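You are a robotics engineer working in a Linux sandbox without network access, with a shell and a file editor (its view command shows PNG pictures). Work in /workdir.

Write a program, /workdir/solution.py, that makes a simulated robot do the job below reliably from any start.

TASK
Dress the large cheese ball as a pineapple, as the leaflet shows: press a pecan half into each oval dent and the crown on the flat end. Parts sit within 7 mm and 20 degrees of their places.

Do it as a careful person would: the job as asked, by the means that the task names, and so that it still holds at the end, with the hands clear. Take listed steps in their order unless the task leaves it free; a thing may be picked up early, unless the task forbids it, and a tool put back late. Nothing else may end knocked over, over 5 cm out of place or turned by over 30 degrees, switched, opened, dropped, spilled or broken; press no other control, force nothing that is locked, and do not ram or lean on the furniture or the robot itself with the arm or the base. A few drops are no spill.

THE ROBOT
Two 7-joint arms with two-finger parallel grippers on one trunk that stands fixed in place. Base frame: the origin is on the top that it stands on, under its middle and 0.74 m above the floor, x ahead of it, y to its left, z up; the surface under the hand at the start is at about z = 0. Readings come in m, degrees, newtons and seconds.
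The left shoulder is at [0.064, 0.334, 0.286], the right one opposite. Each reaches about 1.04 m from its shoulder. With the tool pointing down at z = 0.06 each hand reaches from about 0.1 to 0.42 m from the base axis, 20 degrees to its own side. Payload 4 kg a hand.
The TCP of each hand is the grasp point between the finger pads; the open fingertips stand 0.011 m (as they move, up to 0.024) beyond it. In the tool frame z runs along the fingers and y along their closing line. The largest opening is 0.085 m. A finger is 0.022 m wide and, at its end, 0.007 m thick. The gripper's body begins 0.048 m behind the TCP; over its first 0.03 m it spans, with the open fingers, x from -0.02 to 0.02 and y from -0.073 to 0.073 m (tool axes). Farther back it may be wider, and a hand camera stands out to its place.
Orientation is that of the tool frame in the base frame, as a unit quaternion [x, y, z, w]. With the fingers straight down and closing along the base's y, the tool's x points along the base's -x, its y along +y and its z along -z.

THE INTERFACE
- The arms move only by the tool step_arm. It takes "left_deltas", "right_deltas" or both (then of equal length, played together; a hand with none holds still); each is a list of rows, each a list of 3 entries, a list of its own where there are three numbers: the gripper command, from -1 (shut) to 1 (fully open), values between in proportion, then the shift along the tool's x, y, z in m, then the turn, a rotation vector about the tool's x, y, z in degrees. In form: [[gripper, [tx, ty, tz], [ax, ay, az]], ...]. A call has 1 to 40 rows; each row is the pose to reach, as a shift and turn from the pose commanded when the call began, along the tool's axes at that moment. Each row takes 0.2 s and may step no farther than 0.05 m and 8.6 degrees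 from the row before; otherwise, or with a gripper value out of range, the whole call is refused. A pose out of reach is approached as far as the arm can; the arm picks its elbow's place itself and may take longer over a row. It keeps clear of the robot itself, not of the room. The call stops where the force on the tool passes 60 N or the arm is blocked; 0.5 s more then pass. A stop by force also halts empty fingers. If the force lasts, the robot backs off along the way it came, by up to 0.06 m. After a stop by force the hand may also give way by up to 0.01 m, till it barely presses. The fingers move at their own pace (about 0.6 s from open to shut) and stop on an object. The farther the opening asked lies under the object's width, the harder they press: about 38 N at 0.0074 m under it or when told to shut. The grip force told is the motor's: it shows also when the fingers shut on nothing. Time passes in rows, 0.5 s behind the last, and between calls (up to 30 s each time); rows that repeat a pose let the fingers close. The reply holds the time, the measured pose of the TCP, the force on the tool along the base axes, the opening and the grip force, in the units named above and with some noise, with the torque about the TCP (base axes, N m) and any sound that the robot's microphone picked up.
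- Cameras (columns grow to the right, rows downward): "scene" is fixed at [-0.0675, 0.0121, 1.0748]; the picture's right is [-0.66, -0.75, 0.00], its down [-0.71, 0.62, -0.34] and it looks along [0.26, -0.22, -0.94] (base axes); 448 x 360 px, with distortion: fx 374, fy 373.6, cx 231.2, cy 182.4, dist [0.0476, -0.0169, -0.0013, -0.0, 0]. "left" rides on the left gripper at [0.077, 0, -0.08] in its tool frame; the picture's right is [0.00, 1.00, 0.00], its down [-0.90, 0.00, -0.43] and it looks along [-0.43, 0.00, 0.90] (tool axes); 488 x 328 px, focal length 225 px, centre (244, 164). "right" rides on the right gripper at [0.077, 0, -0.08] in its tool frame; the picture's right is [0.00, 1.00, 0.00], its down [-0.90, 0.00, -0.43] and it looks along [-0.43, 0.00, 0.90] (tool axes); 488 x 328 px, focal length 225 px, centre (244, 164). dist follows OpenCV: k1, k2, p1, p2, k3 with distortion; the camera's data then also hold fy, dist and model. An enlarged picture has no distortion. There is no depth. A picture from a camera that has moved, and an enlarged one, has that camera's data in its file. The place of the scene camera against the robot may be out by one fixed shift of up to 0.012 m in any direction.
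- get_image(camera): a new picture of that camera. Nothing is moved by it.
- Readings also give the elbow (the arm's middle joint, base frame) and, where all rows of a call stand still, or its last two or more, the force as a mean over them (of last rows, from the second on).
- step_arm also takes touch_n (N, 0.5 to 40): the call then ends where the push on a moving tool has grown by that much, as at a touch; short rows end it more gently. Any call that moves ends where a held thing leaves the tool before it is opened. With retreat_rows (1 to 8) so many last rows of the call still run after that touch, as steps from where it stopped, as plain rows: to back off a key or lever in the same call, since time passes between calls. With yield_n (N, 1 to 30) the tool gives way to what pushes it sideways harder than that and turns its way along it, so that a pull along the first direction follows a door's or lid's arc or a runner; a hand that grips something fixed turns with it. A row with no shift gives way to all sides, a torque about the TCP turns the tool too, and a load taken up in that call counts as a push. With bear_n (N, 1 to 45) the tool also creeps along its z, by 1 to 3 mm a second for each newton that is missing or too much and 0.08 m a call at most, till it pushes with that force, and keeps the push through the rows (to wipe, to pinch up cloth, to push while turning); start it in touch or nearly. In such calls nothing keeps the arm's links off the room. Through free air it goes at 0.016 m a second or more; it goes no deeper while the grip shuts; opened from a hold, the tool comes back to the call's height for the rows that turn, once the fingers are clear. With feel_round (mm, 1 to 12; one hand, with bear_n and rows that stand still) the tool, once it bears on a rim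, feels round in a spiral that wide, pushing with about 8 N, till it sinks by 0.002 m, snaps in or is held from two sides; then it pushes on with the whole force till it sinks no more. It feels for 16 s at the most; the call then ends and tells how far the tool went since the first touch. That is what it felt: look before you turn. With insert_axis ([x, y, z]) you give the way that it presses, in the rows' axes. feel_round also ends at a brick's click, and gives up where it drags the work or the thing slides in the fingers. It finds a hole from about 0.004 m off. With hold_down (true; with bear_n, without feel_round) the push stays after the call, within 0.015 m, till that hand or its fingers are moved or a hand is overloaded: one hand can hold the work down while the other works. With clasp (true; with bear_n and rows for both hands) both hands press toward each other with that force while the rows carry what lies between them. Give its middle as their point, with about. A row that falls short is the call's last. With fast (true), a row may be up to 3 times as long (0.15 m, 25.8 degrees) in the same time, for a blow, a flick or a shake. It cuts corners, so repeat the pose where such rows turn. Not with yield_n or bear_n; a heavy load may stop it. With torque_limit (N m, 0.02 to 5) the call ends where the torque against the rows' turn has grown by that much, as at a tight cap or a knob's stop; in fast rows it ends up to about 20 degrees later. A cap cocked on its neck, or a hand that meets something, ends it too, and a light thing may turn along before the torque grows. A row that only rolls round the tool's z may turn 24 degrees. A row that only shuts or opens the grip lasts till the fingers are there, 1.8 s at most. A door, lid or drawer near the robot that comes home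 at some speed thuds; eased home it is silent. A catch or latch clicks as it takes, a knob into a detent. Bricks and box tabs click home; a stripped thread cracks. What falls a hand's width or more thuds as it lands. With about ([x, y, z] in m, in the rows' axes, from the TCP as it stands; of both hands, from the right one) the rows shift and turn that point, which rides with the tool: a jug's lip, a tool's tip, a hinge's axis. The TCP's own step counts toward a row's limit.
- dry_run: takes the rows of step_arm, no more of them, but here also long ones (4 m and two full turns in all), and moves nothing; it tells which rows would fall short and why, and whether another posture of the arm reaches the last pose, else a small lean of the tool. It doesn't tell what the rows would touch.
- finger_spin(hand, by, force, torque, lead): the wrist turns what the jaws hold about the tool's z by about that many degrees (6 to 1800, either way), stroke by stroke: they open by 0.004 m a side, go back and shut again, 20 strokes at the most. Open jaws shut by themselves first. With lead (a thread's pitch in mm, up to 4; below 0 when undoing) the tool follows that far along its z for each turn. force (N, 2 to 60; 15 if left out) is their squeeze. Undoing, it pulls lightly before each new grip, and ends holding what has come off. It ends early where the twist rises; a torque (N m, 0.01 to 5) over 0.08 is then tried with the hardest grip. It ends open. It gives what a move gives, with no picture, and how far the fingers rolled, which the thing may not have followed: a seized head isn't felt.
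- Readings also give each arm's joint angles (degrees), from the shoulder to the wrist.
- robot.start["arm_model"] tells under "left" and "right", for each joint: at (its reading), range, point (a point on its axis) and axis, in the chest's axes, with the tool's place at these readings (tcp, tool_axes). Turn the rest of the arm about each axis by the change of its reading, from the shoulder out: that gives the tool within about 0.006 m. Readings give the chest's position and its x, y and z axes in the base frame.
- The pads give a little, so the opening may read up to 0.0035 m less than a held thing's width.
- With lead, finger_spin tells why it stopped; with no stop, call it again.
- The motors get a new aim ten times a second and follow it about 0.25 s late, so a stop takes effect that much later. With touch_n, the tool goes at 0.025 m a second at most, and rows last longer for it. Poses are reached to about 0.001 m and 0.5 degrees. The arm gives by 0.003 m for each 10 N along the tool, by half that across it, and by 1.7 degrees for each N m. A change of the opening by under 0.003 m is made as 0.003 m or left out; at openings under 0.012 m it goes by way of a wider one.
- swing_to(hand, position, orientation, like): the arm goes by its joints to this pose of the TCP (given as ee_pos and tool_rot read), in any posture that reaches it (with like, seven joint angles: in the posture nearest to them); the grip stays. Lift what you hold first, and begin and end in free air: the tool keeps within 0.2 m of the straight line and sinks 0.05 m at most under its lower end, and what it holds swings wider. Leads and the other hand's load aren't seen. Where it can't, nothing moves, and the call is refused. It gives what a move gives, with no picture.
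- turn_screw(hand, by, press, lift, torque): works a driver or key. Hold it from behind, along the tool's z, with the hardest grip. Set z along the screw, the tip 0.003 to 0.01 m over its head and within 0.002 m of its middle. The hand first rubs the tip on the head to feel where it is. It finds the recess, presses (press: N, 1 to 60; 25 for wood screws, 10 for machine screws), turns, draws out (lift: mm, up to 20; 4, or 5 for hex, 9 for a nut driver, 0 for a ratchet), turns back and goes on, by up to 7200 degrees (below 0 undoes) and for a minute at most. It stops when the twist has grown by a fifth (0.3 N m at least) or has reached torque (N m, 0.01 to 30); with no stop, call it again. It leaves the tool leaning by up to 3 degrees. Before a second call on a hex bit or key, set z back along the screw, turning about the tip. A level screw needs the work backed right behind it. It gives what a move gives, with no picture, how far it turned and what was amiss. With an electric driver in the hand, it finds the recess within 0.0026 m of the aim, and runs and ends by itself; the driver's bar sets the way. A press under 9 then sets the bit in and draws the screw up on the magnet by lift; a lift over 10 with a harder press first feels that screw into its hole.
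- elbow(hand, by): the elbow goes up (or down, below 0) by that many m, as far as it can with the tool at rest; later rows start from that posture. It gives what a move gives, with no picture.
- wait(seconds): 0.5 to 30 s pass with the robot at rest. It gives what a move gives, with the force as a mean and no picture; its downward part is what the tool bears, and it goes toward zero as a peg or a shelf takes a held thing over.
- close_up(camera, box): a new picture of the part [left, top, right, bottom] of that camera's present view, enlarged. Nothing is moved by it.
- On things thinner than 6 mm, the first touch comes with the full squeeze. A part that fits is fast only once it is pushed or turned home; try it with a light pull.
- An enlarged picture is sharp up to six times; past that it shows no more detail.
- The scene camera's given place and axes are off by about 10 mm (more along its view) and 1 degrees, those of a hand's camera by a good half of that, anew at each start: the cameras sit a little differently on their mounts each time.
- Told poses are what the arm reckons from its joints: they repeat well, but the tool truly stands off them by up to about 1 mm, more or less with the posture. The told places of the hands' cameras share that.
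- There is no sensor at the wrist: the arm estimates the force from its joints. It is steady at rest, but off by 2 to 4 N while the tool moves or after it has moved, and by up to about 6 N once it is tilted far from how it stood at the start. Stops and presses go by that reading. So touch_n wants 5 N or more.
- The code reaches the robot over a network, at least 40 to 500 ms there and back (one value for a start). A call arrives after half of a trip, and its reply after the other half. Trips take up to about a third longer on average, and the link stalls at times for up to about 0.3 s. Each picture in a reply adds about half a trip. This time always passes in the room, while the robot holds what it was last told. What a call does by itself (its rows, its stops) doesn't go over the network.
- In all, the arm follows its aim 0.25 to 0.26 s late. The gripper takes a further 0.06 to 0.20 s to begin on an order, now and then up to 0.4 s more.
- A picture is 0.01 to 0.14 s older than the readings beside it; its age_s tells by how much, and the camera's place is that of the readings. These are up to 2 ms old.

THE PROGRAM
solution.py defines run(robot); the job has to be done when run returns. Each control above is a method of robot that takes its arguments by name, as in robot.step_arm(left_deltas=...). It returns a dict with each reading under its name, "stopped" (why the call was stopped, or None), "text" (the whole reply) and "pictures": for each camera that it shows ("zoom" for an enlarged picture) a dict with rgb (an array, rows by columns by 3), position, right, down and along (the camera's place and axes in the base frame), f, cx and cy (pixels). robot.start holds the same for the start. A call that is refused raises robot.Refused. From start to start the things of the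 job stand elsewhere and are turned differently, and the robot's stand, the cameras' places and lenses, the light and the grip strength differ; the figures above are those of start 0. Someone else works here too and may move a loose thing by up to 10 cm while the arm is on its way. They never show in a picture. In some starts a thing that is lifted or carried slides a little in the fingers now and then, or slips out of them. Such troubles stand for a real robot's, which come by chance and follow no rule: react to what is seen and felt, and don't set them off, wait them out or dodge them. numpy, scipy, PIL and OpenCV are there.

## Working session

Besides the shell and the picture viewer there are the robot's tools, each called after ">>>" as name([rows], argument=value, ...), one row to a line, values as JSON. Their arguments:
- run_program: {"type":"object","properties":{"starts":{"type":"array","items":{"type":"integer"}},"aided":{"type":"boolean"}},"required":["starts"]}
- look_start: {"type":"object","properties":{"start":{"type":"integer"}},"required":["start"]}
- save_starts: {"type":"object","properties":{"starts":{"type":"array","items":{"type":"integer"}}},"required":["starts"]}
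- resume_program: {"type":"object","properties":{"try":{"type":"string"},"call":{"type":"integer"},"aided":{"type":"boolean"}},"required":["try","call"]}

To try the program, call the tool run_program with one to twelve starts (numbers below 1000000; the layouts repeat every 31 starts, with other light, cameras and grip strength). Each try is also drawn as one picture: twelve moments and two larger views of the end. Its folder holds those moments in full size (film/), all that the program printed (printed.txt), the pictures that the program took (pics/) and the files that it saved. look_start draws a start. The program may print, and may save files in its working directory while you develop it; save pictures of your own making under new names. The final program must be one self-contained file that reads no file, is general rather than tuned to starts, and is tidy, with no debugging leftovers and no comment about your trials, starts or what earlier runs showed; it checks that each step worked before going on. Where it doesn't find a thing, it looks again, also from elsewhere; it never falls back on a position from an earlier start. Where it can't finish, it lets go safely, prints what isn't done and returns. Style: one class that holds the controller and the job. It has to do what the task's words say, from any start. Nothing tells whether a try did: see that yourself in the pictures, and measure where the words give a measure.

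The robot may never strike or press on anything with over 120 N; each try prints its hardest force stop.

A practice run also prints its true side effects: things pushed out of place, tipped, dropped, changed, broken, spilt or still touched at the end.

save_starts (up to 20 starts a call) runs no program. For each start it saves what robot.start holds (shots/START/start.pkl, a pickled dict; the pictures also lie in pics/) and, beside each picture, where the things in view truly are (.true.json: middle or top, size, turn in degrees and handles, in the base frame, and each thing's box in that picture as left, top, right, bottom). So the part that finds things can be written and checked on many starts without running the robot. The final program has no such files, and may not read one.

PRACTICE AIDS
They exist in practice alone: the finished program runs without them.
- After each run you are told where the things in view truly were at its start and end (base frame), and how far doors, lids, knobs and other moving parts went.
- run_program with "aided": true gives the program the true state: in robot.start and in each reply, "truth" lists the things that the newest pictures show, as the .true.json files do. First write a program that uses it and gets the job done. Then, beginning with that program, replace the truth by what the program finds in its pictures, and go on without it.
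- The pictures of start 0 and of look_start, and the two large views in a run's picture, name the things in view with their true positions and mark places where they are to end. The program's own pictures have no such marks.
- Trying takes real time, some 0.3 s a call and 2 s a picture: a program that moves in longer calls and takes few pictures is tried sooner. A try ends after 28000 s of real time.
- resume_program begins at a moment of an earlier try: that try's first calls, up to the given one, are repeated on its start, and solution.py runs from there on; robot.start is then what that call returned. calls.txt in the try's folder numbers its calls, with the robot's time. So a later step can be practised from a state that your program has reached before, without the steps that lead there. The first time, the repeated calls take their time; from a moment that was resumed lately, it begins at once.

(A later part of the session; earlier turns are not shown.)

```bash
cd /workdir; for f in runs/060_* runs/064_*; do echo "${f:5} $(grep -m1 -B1 -A1 'lay_in 7 ' $f/log.txt | sed -e 's/^\[[^]]*\] *//' -e 's/  */ /g' -e 's/mis.*TRUE//' | awk 'NR==1{printf "%s lean %s %s %s %s | ",$2,$5,$(NF-2),$(NF-1),$NF; next} NR==2{printf "%s w%s | ",$3,$NF; next}{print}')"; done; grep -h "lay_in.*False" runs/064_*/log.txt | wc -l;  grep -h "lay_in 1[0-3].*True" runs/064_*/log.txt | wc -l; grep "lay_in\|Setb" runs/064_start{17,20,27}/log.txt | cut -c10-130 | head -60
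```

```text
060_start10 right lean 0 1.5:-0.2 0.6:-1.2 0.2:3.2 | True w0.0201 | in 7 True err [-0.1 -0.4 0. ] yaw 1  err [-0. 1. -0.] yaw -0 tilt -1
060_start15 left lean 0 0.7:0.5 0.6:2.1 0.7:5.4 | True w0.0211 | in 7 True err [-0.2 0.2 0. ] yaw 1  err [-1. 1. -0.] yaw -0 tilt -1
060_start17 left lean 0 0.7:-2.3 0.2:-0.7 0.3:1.9 | True w0.0211 | in 7 True err [-1.1 -1.1 0. ] yaw 0  err [-2. -1. 0.] yaw -0 tilt -1
060_start19 left lean 0 1.6:-0.7 1.1:0.3 1.2:1.9 | True w0.0201 | in 7 True err [ 1. -0.6 0. ] yaw 1  err [-1. 0. 0.] yaw -0 tilt -1
060_start20 left lean 0 -0.4:2.5 -0.2:2.9 -0.2:6.1 | True w0.0216 | in 7 True err [ 0.5 -0.6 0. ] yaw 0  err [-0. 1. -0.] yaw -0 tilt -1
060_start22 left lean 0 -0.1:0.8 -0.1:0.6 -0.1:3.2 | False w0.0167 | press left True lean 0 F0 0.3 2.5:1.2 1.5:1.0 1.4:0.7 0.3:0.9 -0.6:1.8 -0.5:1.4 -0.6:4.4
060_start23 left lean 0 0.7:-0.7 -0.1:1.1 0.1:2.3 | True w0.0211 | in 7 True err [ 0. -0.6 0. ] yaw -0  err [ 1. -1. 0.] yaw -0 tilt -1
060_start24 left lean 0 0.5:-0.4 -0.2:0.7 -0.1:2.5 | True w0.0208 | in 7 True err [-0.3 -0.3 0. ] yaw -0  err [ 0. -0. -1.] yaw -0 tilt -1
060_start27 left lean 0 0.4:0.5 0.3:1.8 0.3:3.8 | True w0.0211 | in 7 True err [-1.2 0.1 0. ] yaw -1  err [-1. -1. 0.] yaw -0 tilt -1
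060_start28 left lean 0 0.0:0.0 -0.3:1.7 -0.3:3.7 | True w0.0211 | in 7 True err [ 0.9 -1.5 0. ] yaw -0  err [ 0. -2. -0.] yaw -0 tilt -1
060_start29 left lean 0 0.7:0.1 0.1:2.4 0.2:3.2 | True w0.0208 | in 7 True err [-0.4 0.4 0. ] yaw 2  err [-0. 0. 0.] yaw 1 tilt -1
060_start30 left lean 0 0.3:-0.2 -0.2:2.1 -0.1:2.5 | True w0.0212 | in 7 True err [ 0.1 -0.5 0. ] yaw 1  err [ 1. -1. -0.] yaw 1 tilt -1
064_start17 left lean 0 -0.1:1.7 -0.0:0.7 0.2:3.4 | True w0.0211 | in 7 True err [ 0. -0.5 0. ] yaw -0  err [-1. 0. 0.] yaw -0 tilt -1
064_start19 left lean 0 1.0:1.3 1.0:1.2 0.3:3.6 | True w0.0201 | in 7 True err [-0.5 0.2 0. ] yaw -0  err [-1. 0. 0.] yaw -0 tilt -1
064_start20 left lean 0 1.2:-0.1 0.4:0.1 0.5:2.7 | True w0.0205 | in 7 True err [-0.3 -0.6 0. ] yaw 0  err [-1. 1. -0.] yaw -0 tilt -1
064_start22 left lean 0 0.9:0.3 0.5:0.8 0.5:3.7 | True w0.0211 | in 7 True err [ 0.3 -0.5 0. ] yaw -0  err [-2. 0. -0.] yaw -0 tilt -1
064_start24 left lean 0 -0.1:1.5 0.2:2.3 0.4:5.1 | True w0.0208 | in 7 True err [-0.3 -1.9 0. ] yaw -0  err [-2. 1. -0.] yaw -0 tilt -1
064_start27 left lean 0 1.0:0.4 0.1:0.8 0.1:3.4 | True w0.02 | in 7 True err [-0. 0.1 0. ] yaw -1  err [-1. 0. 0.] yaw -0 tilt -1
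064_start28 left lean 0 1.1:1.4 0.4:2.2 0.3:4.1 | True w0.0211 | in 7 True err [0.9 0. 0. ] yaw 0  err [-1. 1. -0.] yaw -0 tilt -1
064_start30 left lean 0 -0.2:2.6 -0.1:3.0 -0.4:5.1 | True w0.0204 | in 7 True err [-0.4 -1.7 0. ] yaw 0  err [-1. -1. 0.] yaw 1 tilt -1
2
30
start17/log.txt:[260 c151 p43]    lay_in 7 True [ 1.  -0.1] [ 0.9 -0.4] w 0.0211
start17/log.txt:[305 c182 p51]    lay_in 3 True [-0.9  0.4] [-0.8  0.3] w 0.0211
start17/log.txt:[358 c220 p63]    lay_in 13 True [ 0.3 -0.8] [ 0.4 -1.3] [ 0.6 -1. ] w 0.0211
start17/log.txt:[402 c251 p71]    lay_in 11 True [-0.7 -1. ] [-0.6 -1.2] w 0.0211
start17/log.txt:[467 c292 p79]    lay_in 12 True [-1.   1.9] [-0.9  1.9] w 0.0211
start17/log.txt:[517 c327 p87]    lay_in 10 True [-0.7  2.6] [-0.5  2.6] w 0.0211
start17/log.txt:Setback: a pecan has left its place.
start20/log.txt:Setback: the fingers closed on nothing.
start20/log.txt:[306 c165 p45]    lay_in 7 True [ 1.1 -0. ] [ 1.4 -0.7] w 0.0205
start20/log.txt:[352 c196 p53]    lay_in 3 True [0.1 0.6] [ 0.1 -0. ] w 0.0205
start20/log.txt:[403 c228 p61]    lay_in 13 True [-0.5 -2.1] [-0.3 -2.4] w 0.0216
start20/log.txt:[511 c287 p78]    lay_in 12 True [2.8 1.9] [3.2 1.8] w 0.0205
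start20/log.txt:[572 c323 p86]    lay_in 10 True [-0.4  1.5] [-0.7  1.6] w 0.0212
start20/log.txt:Setback: a pecan has left its place.
start20/log.txt:Setback: a pecan has left its place.
start27/log.txt:[183 c117 p33]    lay_in 7 True [1.1 0.7] [1.1 0.4] w 0.02
start27/log.txt:[298 c187 p49]    lay_in 3 True [0.7 0.5] [0.5 0.9] w 0.02
start27/log.txt:[341 c218 p57]    lay_in 13 True [-0.1 -1.6] [-0.2 -1.6] w 0.02
start27/log.txt:[416 c262 p68]    lay_in 11 True [-0.3 -0.6] [-0.4 -0.4] w 0.02
start27/log.txt:[500 c307 p79]    lay_in 12 True [1.7 1.9] [1.6 2.3] w 0.02
start27/log.txt:[595 c369 p95]    lay_in 10 False [0.7 2. ] [0.7 3.4] w 0.0163
start27/log.txt:[610 c381 p97]    lay_in 10 True [0.7 2.2] [1.2 2. ] w 0.02
start27/log.txt:Setback: a pecan has left its place.
start27/log.txt:Setback: tap lost it.
```

```bash
cd /workdir; wc -l src/*.py; cat src/00_head.py src/05_init.py src/10_motion.py
```

```text
   100 src/00_head.py
    28 src/05_init.py
   502 src/10_motion.py
   125 src/20_views.py
   211 src/25_scene.py
    88 src/28_table.py
   178 src/30_pecans.py
   197 src/40_handling.py
   391 src/50_job.py
     4 src/90_run.py
  1824 total
"""Dress the cheese ball as a pineapple: 14 pecan halves, row by row, then the crown.

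Lengths are in metres. A pose is a pair (position, rotation matrix) in the base frame.
"""
from itertools import product

import cv2
import numpy as np
from scipy.ndimage import binary_fill_holes, distance_transform_edt, gaussian_filter, map_coordinates
from scipy.optimize import least_squares
from scipy.spatial.transform import Rotation

HANDS = ("left", "right")
OTHER = {"left": "right", "right": "left"}
UP = np.array([0.0, 0.0, 1.0])
DOWN = np.diag([-1.0, 1.0, -1.0])  # fingers straight down, closing along y

# The hand.
FULL_OPENING = 0.085
CAMERA_AT = np.array([0.077, 0.0, -0.08])
CAMERA_AXES = Rotation.from_matrix(np.array([[0, 1, 0], [-0.9, 0, -0.43], [-0.43, 0, 0.9]]).T).as_matrix()
AIM_OFF_FINGERS = 11  # degrees from the tool's z to the middle of the part of the picture that the fingers leave free
HAND_SPHERES = np.array([  # x, y, z, radius in the tool frame
    [0, 0, -0.078, 0.034], [0, 0.046, -0.088, 0.025], [0, -0.046, -0.088, 0.025],
    [0, 0, -0.128, 0.041], [0, 0, -0.165, 0.040], [0, 0, -0.205, 0.040], [0, 0, -0.250, 0.042],
    [0.080, 0, -0.104, 0.026], [-0.041, 0, -0.113, 0.024],
    [0.055, 0.024, -0.164, 0.028], [0.055, -0.024, -0.164, 0.028]])

# The mast of the robot's head, as capsules: one end, other end, radius.
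MAST = [((0, 0, 0), (0, 0, 0.05), 0.054), ((-0.125, 0, 0.103), (0.075, 0, 0.103), 0.031),
        ((0, 0, 0.11), (-0.16, 0, 0.80), 0.024), ((-0.16, -0.05, 0.95), (-0.16, 0.05, 0.95), 0.16)]

# The ball in the platter's frame (x towards the flat end), in the leaflet's order.
# Each dent: x, y, z in mm, then pitch and roll of its floor in degrees.
DENTS = [(-25.6, 0, 56.6, 1.6, 0), (-67.6, 0, 54.3, -8.7, 0),
         (16.4, 0, 51.8, 12.2, 0), (-109.7, 0, 43.4, -23.0, 0),
         (-46.6, 25.8, 52.8, -3.6, -17.0), (-46.6, -25.8, 52.8, -3.6, 17.0),
         (-4.6, 25.8, 51.5, 7.1, -17.2), (-4.6, -25.8, 51.5, 7.1, 17.2),
         (-88.5, 25.7, 46.2, -15.6, -19.5), (-88.5, -25.7, 46.2, -15.6, 19.5),
         (-25.6, 48.5, 42.6, 1.9, -36.3), (-25.6, -48.5, 42.6, 1.9, 36.3),
         (-67.4, 48.6, 39.6, -9.8, -38.8), (-67.4, -48.6, 39.6, -9.8, 38.8)]
STEEP = range(10, 14)  # a pecan slides out of these dents unless it sticks
DENT_RADII = (0.0165, 0.0100)
SEAT = (60.2, 0, 26.7, 60.0, 0)  # the round mark on the flat end
BALL_TOP = (-37, 0, 56.6, 0, 0)
BALL_CENTRE = np.array([-0.032, 0.0, 0.012])
BALL_RADII = np.array([0.107, 0.068, 0.046])
PLATTER_RADII = np.array([0.18, 0.10])
# From the platter's rim outwards, and how low the fingers may go there.
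PLATTER_PROFILE = (-0.02, -0.012, -0.004, 0.002, 0.003), (0.009, 0.0113, 0.0148, 0.0148, -0.0015)
BOARD_HEIGHT = 0.008

# Solids with oval sections: both radii, then rows of height and share of the radii.
# A pecan half has x along it and z out of its grooved dome.
PECAN = ((0.0153, 0.00905),
         np.array([[-0.0045, 0.96], [-0.002, 1], [0, 1], [0.0015, 0.96], [0.003, 0.79], [0.0045, 0.5]]))
# The crown without the tips of its leaves, from the middle of the tuft by which it is held.
CROWN = ((0.019, 0.019), np.array([[-0.06, 0.72], [-0.005, 1.15], [0.026, 0.6]]))
TUFT_RADIUS = 0.027
SLANTS = {0: 0, 15: 0.3, 30: 0.6, 45: 1, 60: 1.2, 75: 2, 90: 2.4, 102: 3}  # of the fingers to its axis, with their cost
CROWN_STEPS = np.r_[0.009, 0.006, 0.004, 0.003, np.arange(0.0024, -0.009, -0.0006)]
TIP_LIFT = 0.0032  # the fingertips stay this far above the base of a pecan that they hold
PECAN_STEPS = np.r_[0.007, 0.005, 0.0035, np.arange(0.0022, -0.004, -0.0007)]
# Degrees by which the fingers may lean off a dent's normal, across and along it, with their cost.
LEANS = sorted((0.04 * across ** 2 + 0.1 * abs(along), across, along) for along in (0, 6, -6, 12, -12)
               for across in (0, 3, -3, 5, -5, 7, -7, 10, -10, 14, -14))
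SPLAY = 0.002  # the fingertips stand about this much wider than the opening reads
FLIP = np.diag([1.0, -1.0, -1.0])

# The leaflet leans back from its front edge, at the far side of the table.
LEAFLET_WIDTH = 0.42
LEAFLET_LENGTH = 0.30
LEAFLET_LEAN = np.radians(28.3)
TABLE = np.array([[-0.64, -0.62], [0.19, 0.62]])  # two corners, in the leaflet's frame
FREE_ROOM = np.array([[-0.73, -0.69], [0.21, 0.95]])  # walls and furniture may stand beyond this
# Its three dark drawings of the platter: place across and up the sheet, both radii, slant in degrees.
LEAFLET_DRAWINGS = [(-0.1265, 0.0615, 0.069, 0.039, 0), (0.0255, 0.0685, 0.069, 0.029, 13),
                    (0.1515, 0.190, 0.045, 0.019, 14)]

# The map of the table.
CELL = 0.01
GRID = np.moveaxis(np.mgrid[-0.3:1.0:CELL, -1.0:1.0:CELL, 0:1], 0, -1)[:, :, 0]

# Seconds after which the robot gives up.
TIME_FOR_PECANS = 3000
TIME_FOR_CROWN = 800
TIME_FOR_REPAIRS = 800
TIME_FOR_JOB = 5000

# What a pixel can show.
UNSEEN, ELSE, WOOD, WHITE, BLUE, CHEESE, NUT, GREEN = range(8)


class Setback(Exception):
    """A step could not be done as planned."""


class PineappleDresser:
    """Controls both arms and does the job."""


    def __init__(self, robot):
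        self.robot = robot
        self.state = robot.start
        self.random = np.random.default_rng(1)
        self.chain = {hand: self.read_chain(hand) for hand in HANDS}
        self.aim = {hand: self.pose(hand) for hand in HANDS}
        self.opening = {hand: FULL_OPENING for hand in HANDS}
        self.mount_error = {camera: np.zeros(6) for camera in HANDS + ("scene",)}
        self.wood = {}  # each camera's colour of the table, as its white balance
        self.calibrated = False
        self.hands = HANDS  # those whose cameras can be trusted
        self.active = "left"  # the hand that is not parked
        self.held = None  # what the active hand holds, in which grip, and how often it may still go to the ball
        self.refused = []  # postures that a swing could not pass
        self.leaflet = None  # pose of the middle of its front edge, x towards the wall
        self.platter = None  # pose of its middle on the table
        self.crown = None  # pose of the crown, unless it is held or lost
        self.pecans = []  # where loose pecans were last seen
        self.tried = []  # where a thing was to be taken or put down
        self.dropped = None  # where a thing last slipped out of the fingers
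        self.ground = np.full(GRID.shape[:2], UNSEEN)  # what each cell of the table showed
        self.bare = np.zeros(GRID.shape[:2])  # how far round each cell the table is bare
        self.filled = set()  # the dents that hold a pecan
        self.crowned = False
        self.touched = False  # whether the crown was pressed on since the pecans were last checked
        self.deadline = TIME_FOR_PECANS

    # ------------------------------------------------------------------ geometry

    @staticmethod
    def turn(axes, degrees):
        return Rotation.from_euler(axes, degrees, degrees=True).as_matrix()

    @staticmethod
    def unit(v):
        return v / np.linalg.norm(v, axis=-1, keepdims=True)

    @staticmethod
    def heading(v):
        return np.degrees(np.arctan2(v[1], v[0]))

    @staticmethod
    def angle(a, b):
        """Degrees between two unit vectors."""
        return np.degrees(np.arccos(np.clip(a @ b, -1, 1)))

    @staticmethod
    def twist(a, b):
        """Degrees between two orientations."""
        return np.degrees(np.arccos(np.clip(((a * b).sum() - 1) / 2, -1, 1)))

    @staticmethod
    def to_segment(points, a, b):
        a, along = np.asarray(a, float), np.subtract(b, a)
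        share = np.clip((points - a) @ along / max(along @ along, 1e-12), 0, 1)
        return np.linalg.norm(points - a - share[..., None] * along, axis=-1)

    @staticmethod
    def tip_reach(opening):
        """How far the fingertips stand beyond the TCP at this opening."""
        return 0.0238 - 0.0571 * (1 - np.sqrt(1 - ((opening / 2 - 0.0046) / 0.0571) ** 2))

    @staticmethod
    def backed(pose, distance):
        """The pose drawn back along the fingers."""
        return pose[0] - distance * pose[1][:, 2], pose[1]

    @staticmethod
    def placed(frame, pose):
        """A pose given in this frame, in the frame's own surroundings."""
        return frame[0] + frame[1] @ pose[0], frame[1] @ pose[1]

    @staticmethod
    def reach(solid, directions):
        """How far a solid reaches from its middle along each of these directions of its own frame."""
        radii, profile = solid
        wide = np.hypot(radii[0] * directions[..., 0], radii[1] * directions[..., 1])
        return (wide[..., None] * profile[:, 1] + directions[..., 2:] * profile[:, 0]).max(-1)

    @staticmethod
    def upright(axis):
        """An orientation with its z along this axis."""
        return Rotation.align_vectors([axis], [UP])[0].as_matrix()

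    def leanings(self, degrees, count=8):
        """Orientations whose z leans this far from the vertical, to all sides."""
        return [self.turn("zyz", [-side, degrees, side]) for side in np.arange(count if degrees else 1) * 360 / count]

    def on_ball(self, place):
        """The pose of a dent or of the crown's seat, with z along its outward normal."""
        origin, axes = self.platter
        return origin + axes @ (np.array(place[:3]) / 1000), axes @ self.turn("yx", place[3:])

    # ------------------------------------------------------------------ kinematics

    def read_chain(self, hand):
        model, chest = self.robot.start["arm_model"][hand], np.array(self.robot.start["chest position"])
        axis = self.unit(np.array(model["axis"]))
        skew = np.array([np.cross(np.eye(3), a) for a in axis])
        limits = np.radians(model["range"])
        limits[1, 0], limits[2] = -0.6, (-2.1, 2.1)  # the elbow stays up and in front, where swings keep to their plan
        limits[5, 0] = 0  # the wrist bends one way only, since a swing may not pass its straight position
        return {"at": np.radians(model["at"]), "limits": limits, "axis": axis,
                "skew": skew, "skew2": skew @ skew, "point": np.array(model["point"]) + chest,
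                "tcp": np.array(model["tcp"]) + chest,
                "tool": Rotation.from_matrix(np.array(model["tool_axes"]).T).as_matrix()}

    def forward(self, hand, q):
        """TCP, tool axes, joint points and joint axes for each row of joint angles."""
        chain, q = self.chain[hand], np.atleast_2d(q)
        change = (q - chain["at"])[..., None, None]
        turns = np.eye(3) + np.sin(change) * chain["skew"] + (1 - np.cos(change)) * chain["skew2"]
        rot, shift = np.broadcast_to(np.eye(3), (len(q), 3, 3)), np.zeros((len(q), 3))
        points, axes = np.empty((len(q), 7, 3)), np.empty((len(q), 7, 3))
        for i in range(7):
            points[:, i] = rot @ chain["point"][i] + shift
            axes[:, i] = rot @ chain["axis"][i]
            rot = rot @ turns[:, i]
            shift = points[:, i] - rot @ chain["point"][i]
        return rot @ chain["tcp"] + shift, rot @ chain["tool"], points, axes

    def inverse(self, hand, pose, q, steps):
        """Damped least squares from each row of q; also tells which rows reach the pose."""
        q = np.array(q, ndmin=2)
        for _ in range(steps):
            tcp, tool, points, axes = self.forward(hand, q)
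            twist = Rotation.from_matrix(pose[1] @ tool.transpose(0, 2, 1)).as_rotvec()
            error = np.c_[pose[0] - tcp, 0.3 * twist]
            if np.abs(error).max() < 1e-4:
                break
            jac = np.concatenate([np.cross(axes, tcp[:, None] - points), 0.3 * axes], 2)
            gram = jac.transpose(0, 2, 1) @ jac + 1e-4 * np.eye(6)
            step = (jac @ np.linalg.solve(gram, error[..., None]))[..., 0]
            q += step * np.minimum(1, 0.4 / (np.abs(step).max(1) + 1e-9))[:, None]
        return q, np.linalg.norm(error, axis=1) < 1e-3

    def seeds(self, hand, pose):
        """Rough postures for a pose: the elbow swung about the shoulder-wrist line, the shoulder bent either way."""
        chain = self.chain[hand]
        shoulder, wrist = chain["point"][1], pose[0] - 0.309 * pose[1][:, 2]
        span = np.linalg.norm(wrist - shoulder)
        if not 0.22 < span < 0.733:
            return np.empty((0, 7))
        line = (wrist - shoulder) / span
        along = (0.421 ** 2 - 0.314 ** 2 + span ** 2) / (2 * span)
        side = self.unit(np.cross(line, UP + [1e-3, 0, 0]))
        swivel = np.radians(np.arange(-88, 89, 11))[:, None]
        elbow = shoulder + along * line + np.sqrt(0.421 ** 2 - along ** 2) * (
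            np.cos(swivel) * np.cross(side, line) + np.sin(swivel) * side)
        upper, fore = self.unit(elbow - shoulder), self.unit(wrist - elbow)
        upper, fore = np.tile(upper, (2, 1)), np.tile(fore, (2, 1))
        fingers = np.broadcast_to(pose[1][:, 2], upper.shape)
        q = np.zeros((len(upper), 7))
        links = (np.broadcast_to(UP, upper.shape), upper, fore, fingers)
        for k, sign in enumerate((np.repeat([[1], [-1]], len(swivel), 0), 1, 1)):
            axes = self.forward(hand, q)[3]
            q[:, 2 * k] = self.angle_about(axes[:, 2 * k + 1], sign * np.cross(links[k], links[k + 1]), axes[:, 2 * k])
            axes = self.forward(hand, q)[3]
            q[:, 2 * k + 1] = self.angle_about(links[k], links[k + 1], axes[:, 2 * k + 1])
        _, tool, _, axes = self.forward(hand, q)
        q[:, 6] = self.angle_about(tool[:, :, 0], np.broadcast_to(pose[1][:, 0], upper.shape), axes[:, 6])
        return q

    @staticmethod
    def angle_about(a, b, axis):
        """Radians that turn a onto b about the axis, row by row."""
        flat = (a * b).sum(1) - (a * axis).sum(1) * (b * axis).sum(1)
        return np.arctan2((np.cross(a, b) * axis).sum(1), flat)

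    def joint_room(self, hand, q):
        """Degrees to the nearest joint limit or, roughly, to a singular posture."""
        limits, (tcp, _, points, axes) = self.chain[hand]["limits"], self.forward(hand, q)
        jac = np.concatenate([np.cross(axes, tcp[:, None] - points), 0.3 * axes], 2)
        weakest = np.sqrt(np.abs(np.linalg.eigvalsh(jac.transpose(0, 2, 1) @ jac)[:, 0]))
        return np.minimum(np.degrees(np.minimum(q - limits[:, 0], limits[:, 1] - q)).min(-1), 400 * (weakest - 0.035))

    # ------------------------------------------------------------------ clearance

    def body(self, hand, q, opening):
        """The arm as spheres: 8 for the fingers and their load, then hand, wrist, forearm, elbow and upper arm."""
        tcp, tool, points, axes = self.forward(hand, q)
        half, tip = opening / 2, self.tip_reach(opening)
        fingers = [[0, s * y, z, r] for y, z, r in ((half + 0.002, tip - 0.011, 0.012),
                                                    (half + 0.008, tip - 0.036, 0.015),
< truncated lines 298-357 >
...nimum(self.to_segment(points, foot, foot + 0.25 * UP) - 0.052,
                          np.linalg.norm(points - shoulder, axis=-1) - 0.072)

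    def clearance(self, hand, q, opening, working=False, beside=None):
        """The least gap around the arm. Working fingers may come close to the work.

        beside is the posture of the other arm; without it only that arm's column counts.
        """
        centres, radii = self.body(hand, q, opening)
        work = self.to_low_things(centres)
        if working:
            work[:, :8] = 1.0
        gap = np.minimum(np.minimum(work, self.to_fixtures(centres)), self.to_column(OTHER[hand], centres))
        gap[:, :-7] = np.minimum(gap[:, :-7], self.to_column(hand, centres[:, :-7]))
        folded = np.linalg.norm(centres[:, :21, None] - centres[:, None, -9:], axis=-1) - radii[-9:]
        gap[:, :21] = np.minimum(gap[:, :21], folded.min(-1))
        if beside is not None:
            others, sizes = self.body(OTHER[hand], beside, self.opening[OTHER[hand]])
            gap = np.minimum(gap, (np.linalg.norm(centres[:, :, None] - others, axis=-1) - sizes).min(-1) - 0.012)
        return (gap - radii).min(1)

    # ------------------------------------------------------------------ planning

    def joints(self, hand):
        return np.radians(self.state[hand + "_joint angles"])

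    @staticmethod
    def between(start, end, step=0.04, degrees=8.0):
        """Evenly spaced poses on the straight way from start to end."""
        twist = Rotation.from_matrix(start[1].T @ end[1]).as_rotvec()
        count = int(np.ceil(max(np.linalg.norm(end[0] - start[0]) / step,
                                np.degrees(np.linalg.norm(twist)) / degrees, 1e-6)))
        return [(start[0] + share * (end[0] - start[0]), start[1] @ Rotation.from_rotvec(share * twist).as_matrix())
                for share in np.arange(1, count + 1) / count]

    def follow(self, hand, q, poses, opening, beside=None):
        """Track straight moves through the poses from each posture; gives the least gap and joint room."""
        gap, room = np.ones(len(q)), np.full(len(q), 180.0)
        for start, end in zip(poses, poses[1:]):
            for pose in self.between(start, end, 0.035, 14.0):
                moved, reached = self.inverse(hand, pose, q, 5)
                smooth = reached & (np.abs(moved - q).max(1) < 0.6)
                q = moved
                gap = np.minimum(gap, self.clearance(hand, q, opening, True, beside))
                room = np.minimum(room, np.where(smooth, self.joint_room(hand, q), -1))
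        return gap, room

    def plan(self, hand, poses, opening=None, start=None):
        """The best posture at poses[0] from which straight moves lead through the rest.

        Gives a dict with the hand, the poses, the posture and its cost, or None.
        """
        opening = self.opening[hand] if opening is None else opening
        start = self.joints(hand) if start is None else start
        seeds = self.seeds(hand, poses[0])
        if not len(seeds):
            return None
        seeds = seeds[self.joint_room(hand, seeds) > 0]
        q, reached = self.inverse(hand, poses[0], np.r_[[start], seeds], 12)
        q = q[reached & (self.joint_room(hand, q) > 9)]
        if len(q):
            gap = self.clearance(hand, q, opening)
            q, gap = q[gap > 0.008], gap[gap > 0.008]
        if not len(q):
            return None
        later_gap, room = self.follow(hand, q, poses, opening)
        gap, room = np.minimum(gap, later_gap), np.minimum(room, self.joint_room(hand, q))
        change = np.abs(q - start) * [1, 1, 1, 1, 0.8, 0.8, 0.6]
        cost = (change.max(1) + 0.2 * change.sum(1) + 4 * (0.71 - self.forward(hand, q)[2][:, 3, 2])
                + 100 * np.maximum(0, 0.02 - gap) + 0.15 * np.maximum(0, 16 - room) + 0.7 * (q[:, 1] < 0)
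                + 3 * self.refusals_near(q, 0.25))
        cost[(gap < 0.004) | (room < 5)] = np.inf
        best = cost.argmin()
        if np.isinf(cost[best]):
            return None
        return {"hand": hand, "poses": poses, "q": q[best], "cost": cost[best], "gap": gap[best]}

    def refusals_near(self, q, radians):
        return (np.abs(q[:, None] - np.reshape(self.refused, (-1, 7))).max(-1) < radians).sum(1)

    @staticmethod
    def cheapest(plans):
        return min((plan for plan in plans if plan), key=lambda plan: plan["cost"], default=None)

    def route(self, hand, goal):
        """Joint waypoints from the present posture to the goal (RRT-connect with shortcuts), or None."""
        start, beside, opening = self.joints(hand), self.joints(OTHER[hand]), self.opening[hand]
        ends = np.array([start, goal])
        end_gaps, end_rooms = self.clearance(hand, ends, opening, beside=beside), self.joint_room(hand, ends)
        highest = max(-0.35, self.forward(hand, ends)[1][:, 2, 2].max() + 0.1)  # the fingers keep pointing down

        def free_part(a, b):
            q = np.linspace(a, b, int(np.abs(b - a).max() / 0.035) + 2)
            away = np.abs(q[:, None] - ends).max(-1)
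            gap = np.minimum(0.028, (end_gaps - 0.002 + 0.05 * away).min(1))
            room = np.minimum(3, (end_rooms - 4 + 5 * away).min(1))
            blocked = np.flatnonzero((self.clearance(hand, q, opening, beside=beside) < gap)
                                     | (self.joint_room(hand, q) < room) | (self.forward(hand, q)[1][:, 2, 2] > highest)
                                     | (self.refusals_near(q, 0.12) > 0) & (away.min(1) > 0.2))
            return (b, True) if not len(blocked) else (q[max(blocked[0] - 2, 0)], False)

        if free_part(start, goal)[1]:
            return [goal]
        limits = self.chain[hand]["limits"] + [0.2, -0.2]
        trees = [[(start, None)], [(goal, None)]]
        for attempt in range(1500):
            spread = 0.25 + attempt / 300
            target = start + self.random.uniform() * (goal - start) + self.random.normal(0, spread, 7)
            target = np.clip(target, limits[:, 0], limits[:, 1])
            for tree in trees if attempt % 2 else trees[::-1]:
                nearest = min(tree, key=lambda node: np.abs(node[0] - target).sum())
                target, joined = free_part(nearest[0], target)
                tree.append((target, nearest))
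            if joined:
                break
        else:
            return None
        halves = [[], []]
        for half, tree in zip(halves, trees):
            node = tree[-1]
            while node:
                half.append(node[0])
                node = node[1]
        path = halves[0][::-1] + halves[1][1:]
        path = [a + share * (b - a) for a, b in zip(path, path[1:]) for share in (0, 1 / 3, 2 / 3)] + [goal]
        waypoints, here = [], 0
        while here < len(path) - 1:
            here = next(k for k in range(len(path) - 1, here, -1)
                        if k == here + 1 or free_part(path[here], path[k])[1])
            waypoints.append(path[here])
        return waypoints

    def hops(self, hand, a, b):
        """Split a joint move into hops in which the tool stays near a straight line."""
        tcp = self.forward(hand, np.linspace(a, b, 12))[0]
        sag = min(tcp[0, 2], tcp[-1, 2]) - tcp[:, 2].min()
        if np.abs(b - a).max() < 1.6 and sag < 0.025 and self.to_segment(tcp, tcp[0], tcp[-1]).max() < 0.1:
            return [b]
        return self.hops(hand, a, (a + b) / 2) + self.hops(hand, (a + b) / 2, b)

    # ------------------------------------------------------------------ moving

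    def pose(self, hand):
        return (np.array(self.state[hand + "_ee_pos"]),
                Rotation.from_quat(self.state[hand + "_tool_rot"]).as_matrix())

    def swing(self, hand, pose, q):
        try:
            self.state = self.robot.swing_to(hand=hand, position=pose[0].tolist(), like=np.degrees(q).tolist(),
                                             orientation=Rotation.from_matrix(pose[1]).as_quat().tolist())
        except self.robot.Refused as refusal:
            self.refused += [q, (q + self.joints(hand)) / 2]
            raise Setback(f"swing refused: {refusal}") from refusal
        self.aim[hand] = pose
        self.check_arrival(hand, 0.004)
        if np.abs(self.joints(hand) - q).max() > 0.6:
            raise Setback(f"the {hand} arm took another posture")

    def is_holding(self, hand):
        return self.state[hand + "_grip_width"] > self.opening[hand] + 0.0009

    def check_arrival(self, hand, within):
        position, axes = self.pose(hand)
        if self.held and not self.is_holding(self.held["hand"]):
            self.held, self.dropped, self.aim[hand] = None, self.pose(self.active)[0] * [1, 1, 0], (position, axes)
            self.map_ground(self.dropped, 0.2, UNSEEN)
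            raise Setback("it slipped out of the fingers")
        off = np.linalg.norm(position - self.aim[hand][0])
        if self.state["stopped"] or off > within or self.twist(axes, self.aim[hand][1]) > 3.5:
            self.aim[hand] = position, axes
            raise Setback(f"the {hand} hand did not arrive: {self.state['stopped'] or 'it fell short'}")

    def go(self, plan):
        """Bring the arm to the first pose of a plan, with the other arm out of its way."""
        hand, goal = plan["hand"], plan["q"]
        gap = self.least_gap(plan, self.joints(OTHER[hand]))
        if self.active == OTHER[hand] or gap < 0.025 and gap < self.least_gap(plan) - 0.004:
            self.park(OTHER[hand], plan)
        self.active = hand
        waypoints = self.route(hand, goal)
        if waypoints is None:
            self.park(OTHER[hand], plan)
            waypoints = self.route(hand, goal)
        self.travel(hand, waypoints, plan["poses"][0])

    def travel(self, hand, waypoints, pose):
        if waypoints is None:
            raise Setback(f"no free way for the {hand} arm")
        path = [self.joints(hand)] + waypoints
        hops = [q for a, b in zip(path, path[1:]) for q in self.hops(hand, a, b)]
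        for q in hops[:-1]:
            tcp, tool = self.forward(hand, q)[:2]
            self.swing(hand, (tcp[0], tool[0]), q)
        self.swing(hand, pose, hops[-1])

    def least_gap(self, plan, beside=None):
        """The least gap all through a plan, with the other arm in the posture beside."""
        hand, q, opening = plan["hand"], plan["q"][None], self.opening[plan["hand"]]
        return min(self.clearance(hand, q, opening, True, beside)[0],
                   self.follow(hand, q, plan["poses"], opening, beside)[0][0])

    def park(self, hand, wanted=None):
        """Fold the arm up beside its column, where it leaves room for the other arm's plan."""
        side, shoulder = (1 if hand == "left" else -1), self.chain[hand]["point"][1]
        plans = []
        for bearing, penalty in ((75, 0), (105, 0.5), (45, 1), (135, 2), (10, 3), (-25, 4)):
            outward = self.turn("z", side * bearing)
            position = shoulder + outward @ [0.28, 0, 0.07]
            plan = self.cheapest(self.plan(hand, [(position, outward @ self.turn("z", roll) @ DOWN)])
                                 for roll in (0, 90, -90, 180))
            if plan and plan["gap"] > 0.03:
                gap = self.least_gap(wanted, plan["q"]) if wanted else 1
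                if gap > 0.003:
                    plans.append(dict(plan, cost=plan["cost"] + 1.5 * penalty + 1000 * max(0, 0.025 - gap)))
        for plan in sorted(plans, key=lambda plan: plan["cost"]):
            waypoints = self.route(hand, plan["q"])
            if waypoints:
                return self.travel(hand, waypoints, plan["poses"][0])
        raise Setback(f"nowhere to park the {hand} arm")

    def glide(self, hand, *poses, opening=None, step=0.03, rest=1, within=0.003, **options):
        """Move straight through the poses, then rest for some rows; without poses only the fingers move."""
        if opening is not None:
            self.opening[hand] = opening
        start = self.aim[hand]
        path = [p for a, b in zip((start,) + poses, poses) for p in self.between(a, b, step)]
        path += [poses[-1] if poses else start] * rest
        command = 2 * self.opening[hand] / FULL_OPENING - 1
        for first in range(0, len(path), 40):
            origin, axes = self.aim[hand]
            part = path[first:first + 40]
            rows = [[command, (axes.T @ (position - origin)).tolist(),
                     Rotation.from_matrix(axes.T @ tool).as_rotvec(degrees=True).tolist()] for position, tool in part]
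            try:
                self.state = self.robot.step_arm(**{hand + "_deltas": rows}, **options)
            except self.robot.Refused as refusal:
                raise Setback(f"move refused: {refusal}") from refusal
            self.aim[hand] = part[-1]
            self.check_arrival(hand, within)

    def set_opening(self, hand, opening):
        if abs(opening - self.opening[hand]) > 1e-4:
            self.glide(hand, opening=opening, rest=4, within=0.012)
        return self.state[hand + "_grip_width"]

    def grasp(self, hand, grip):
        """Close the fingers no harder than needed: a hard grip squashes a pecan, and jolts the ball in pressing."""
        for opening in grip["width"] - grip["squeeze"] - 0.0009 * np.arange(5):
            if self.opening[hand] < opening + 0.0035:
                self.set_opening(hand, opening + 0.0055)
            if self.set_opening(hand, opening) > opening + 0.0012 and self.state[hand + "_grip_force"] > 4.2:
                return
        raise Setback("the fingers closed on nothing")

    def feel_to(self, hand, pose):
        """Move slowly to the pose; tells whether the hand got there without meeting anything."""
        held = self.held
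        try:
            self.glide(hand, pose, touch_n=10)
        except Setback:
            if held is not self.held:
                raise
            return False
        return True

    def press(self, hand, pose, normal, heights, force, lag=0.006):
        """Step down through these heights over the pose till the push has grown by force or the hand lags behind.

        Tells whether that happened. Well above the pose it takes a clearer push, since the reading wanders.
        """
        pushes = []
        for height in heights:
            self.glide(hand, (pose[0] + height * normal, pose[1]), rest=3, within=0.012)
            pushes.append(normal @ self.state[hand + "_contact_force"])
            if (pushes[-1] - np.median(pushes) > force + 1500 * max(0, height - 0.0015)
                    or (self.pose(hand)[0] - self.aim[hand][0]) @ normal > lag):
                return True
        return False

    def withdraw(self, hand, *poses):
        """Back away from the work through the poses, also where such a move is stopped once."""
        for pose in poses:
            try:
                self.glide(hand, pose, within=0.012)
            except Setback:
                self.glide(hand, pose, within=0.012)
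```

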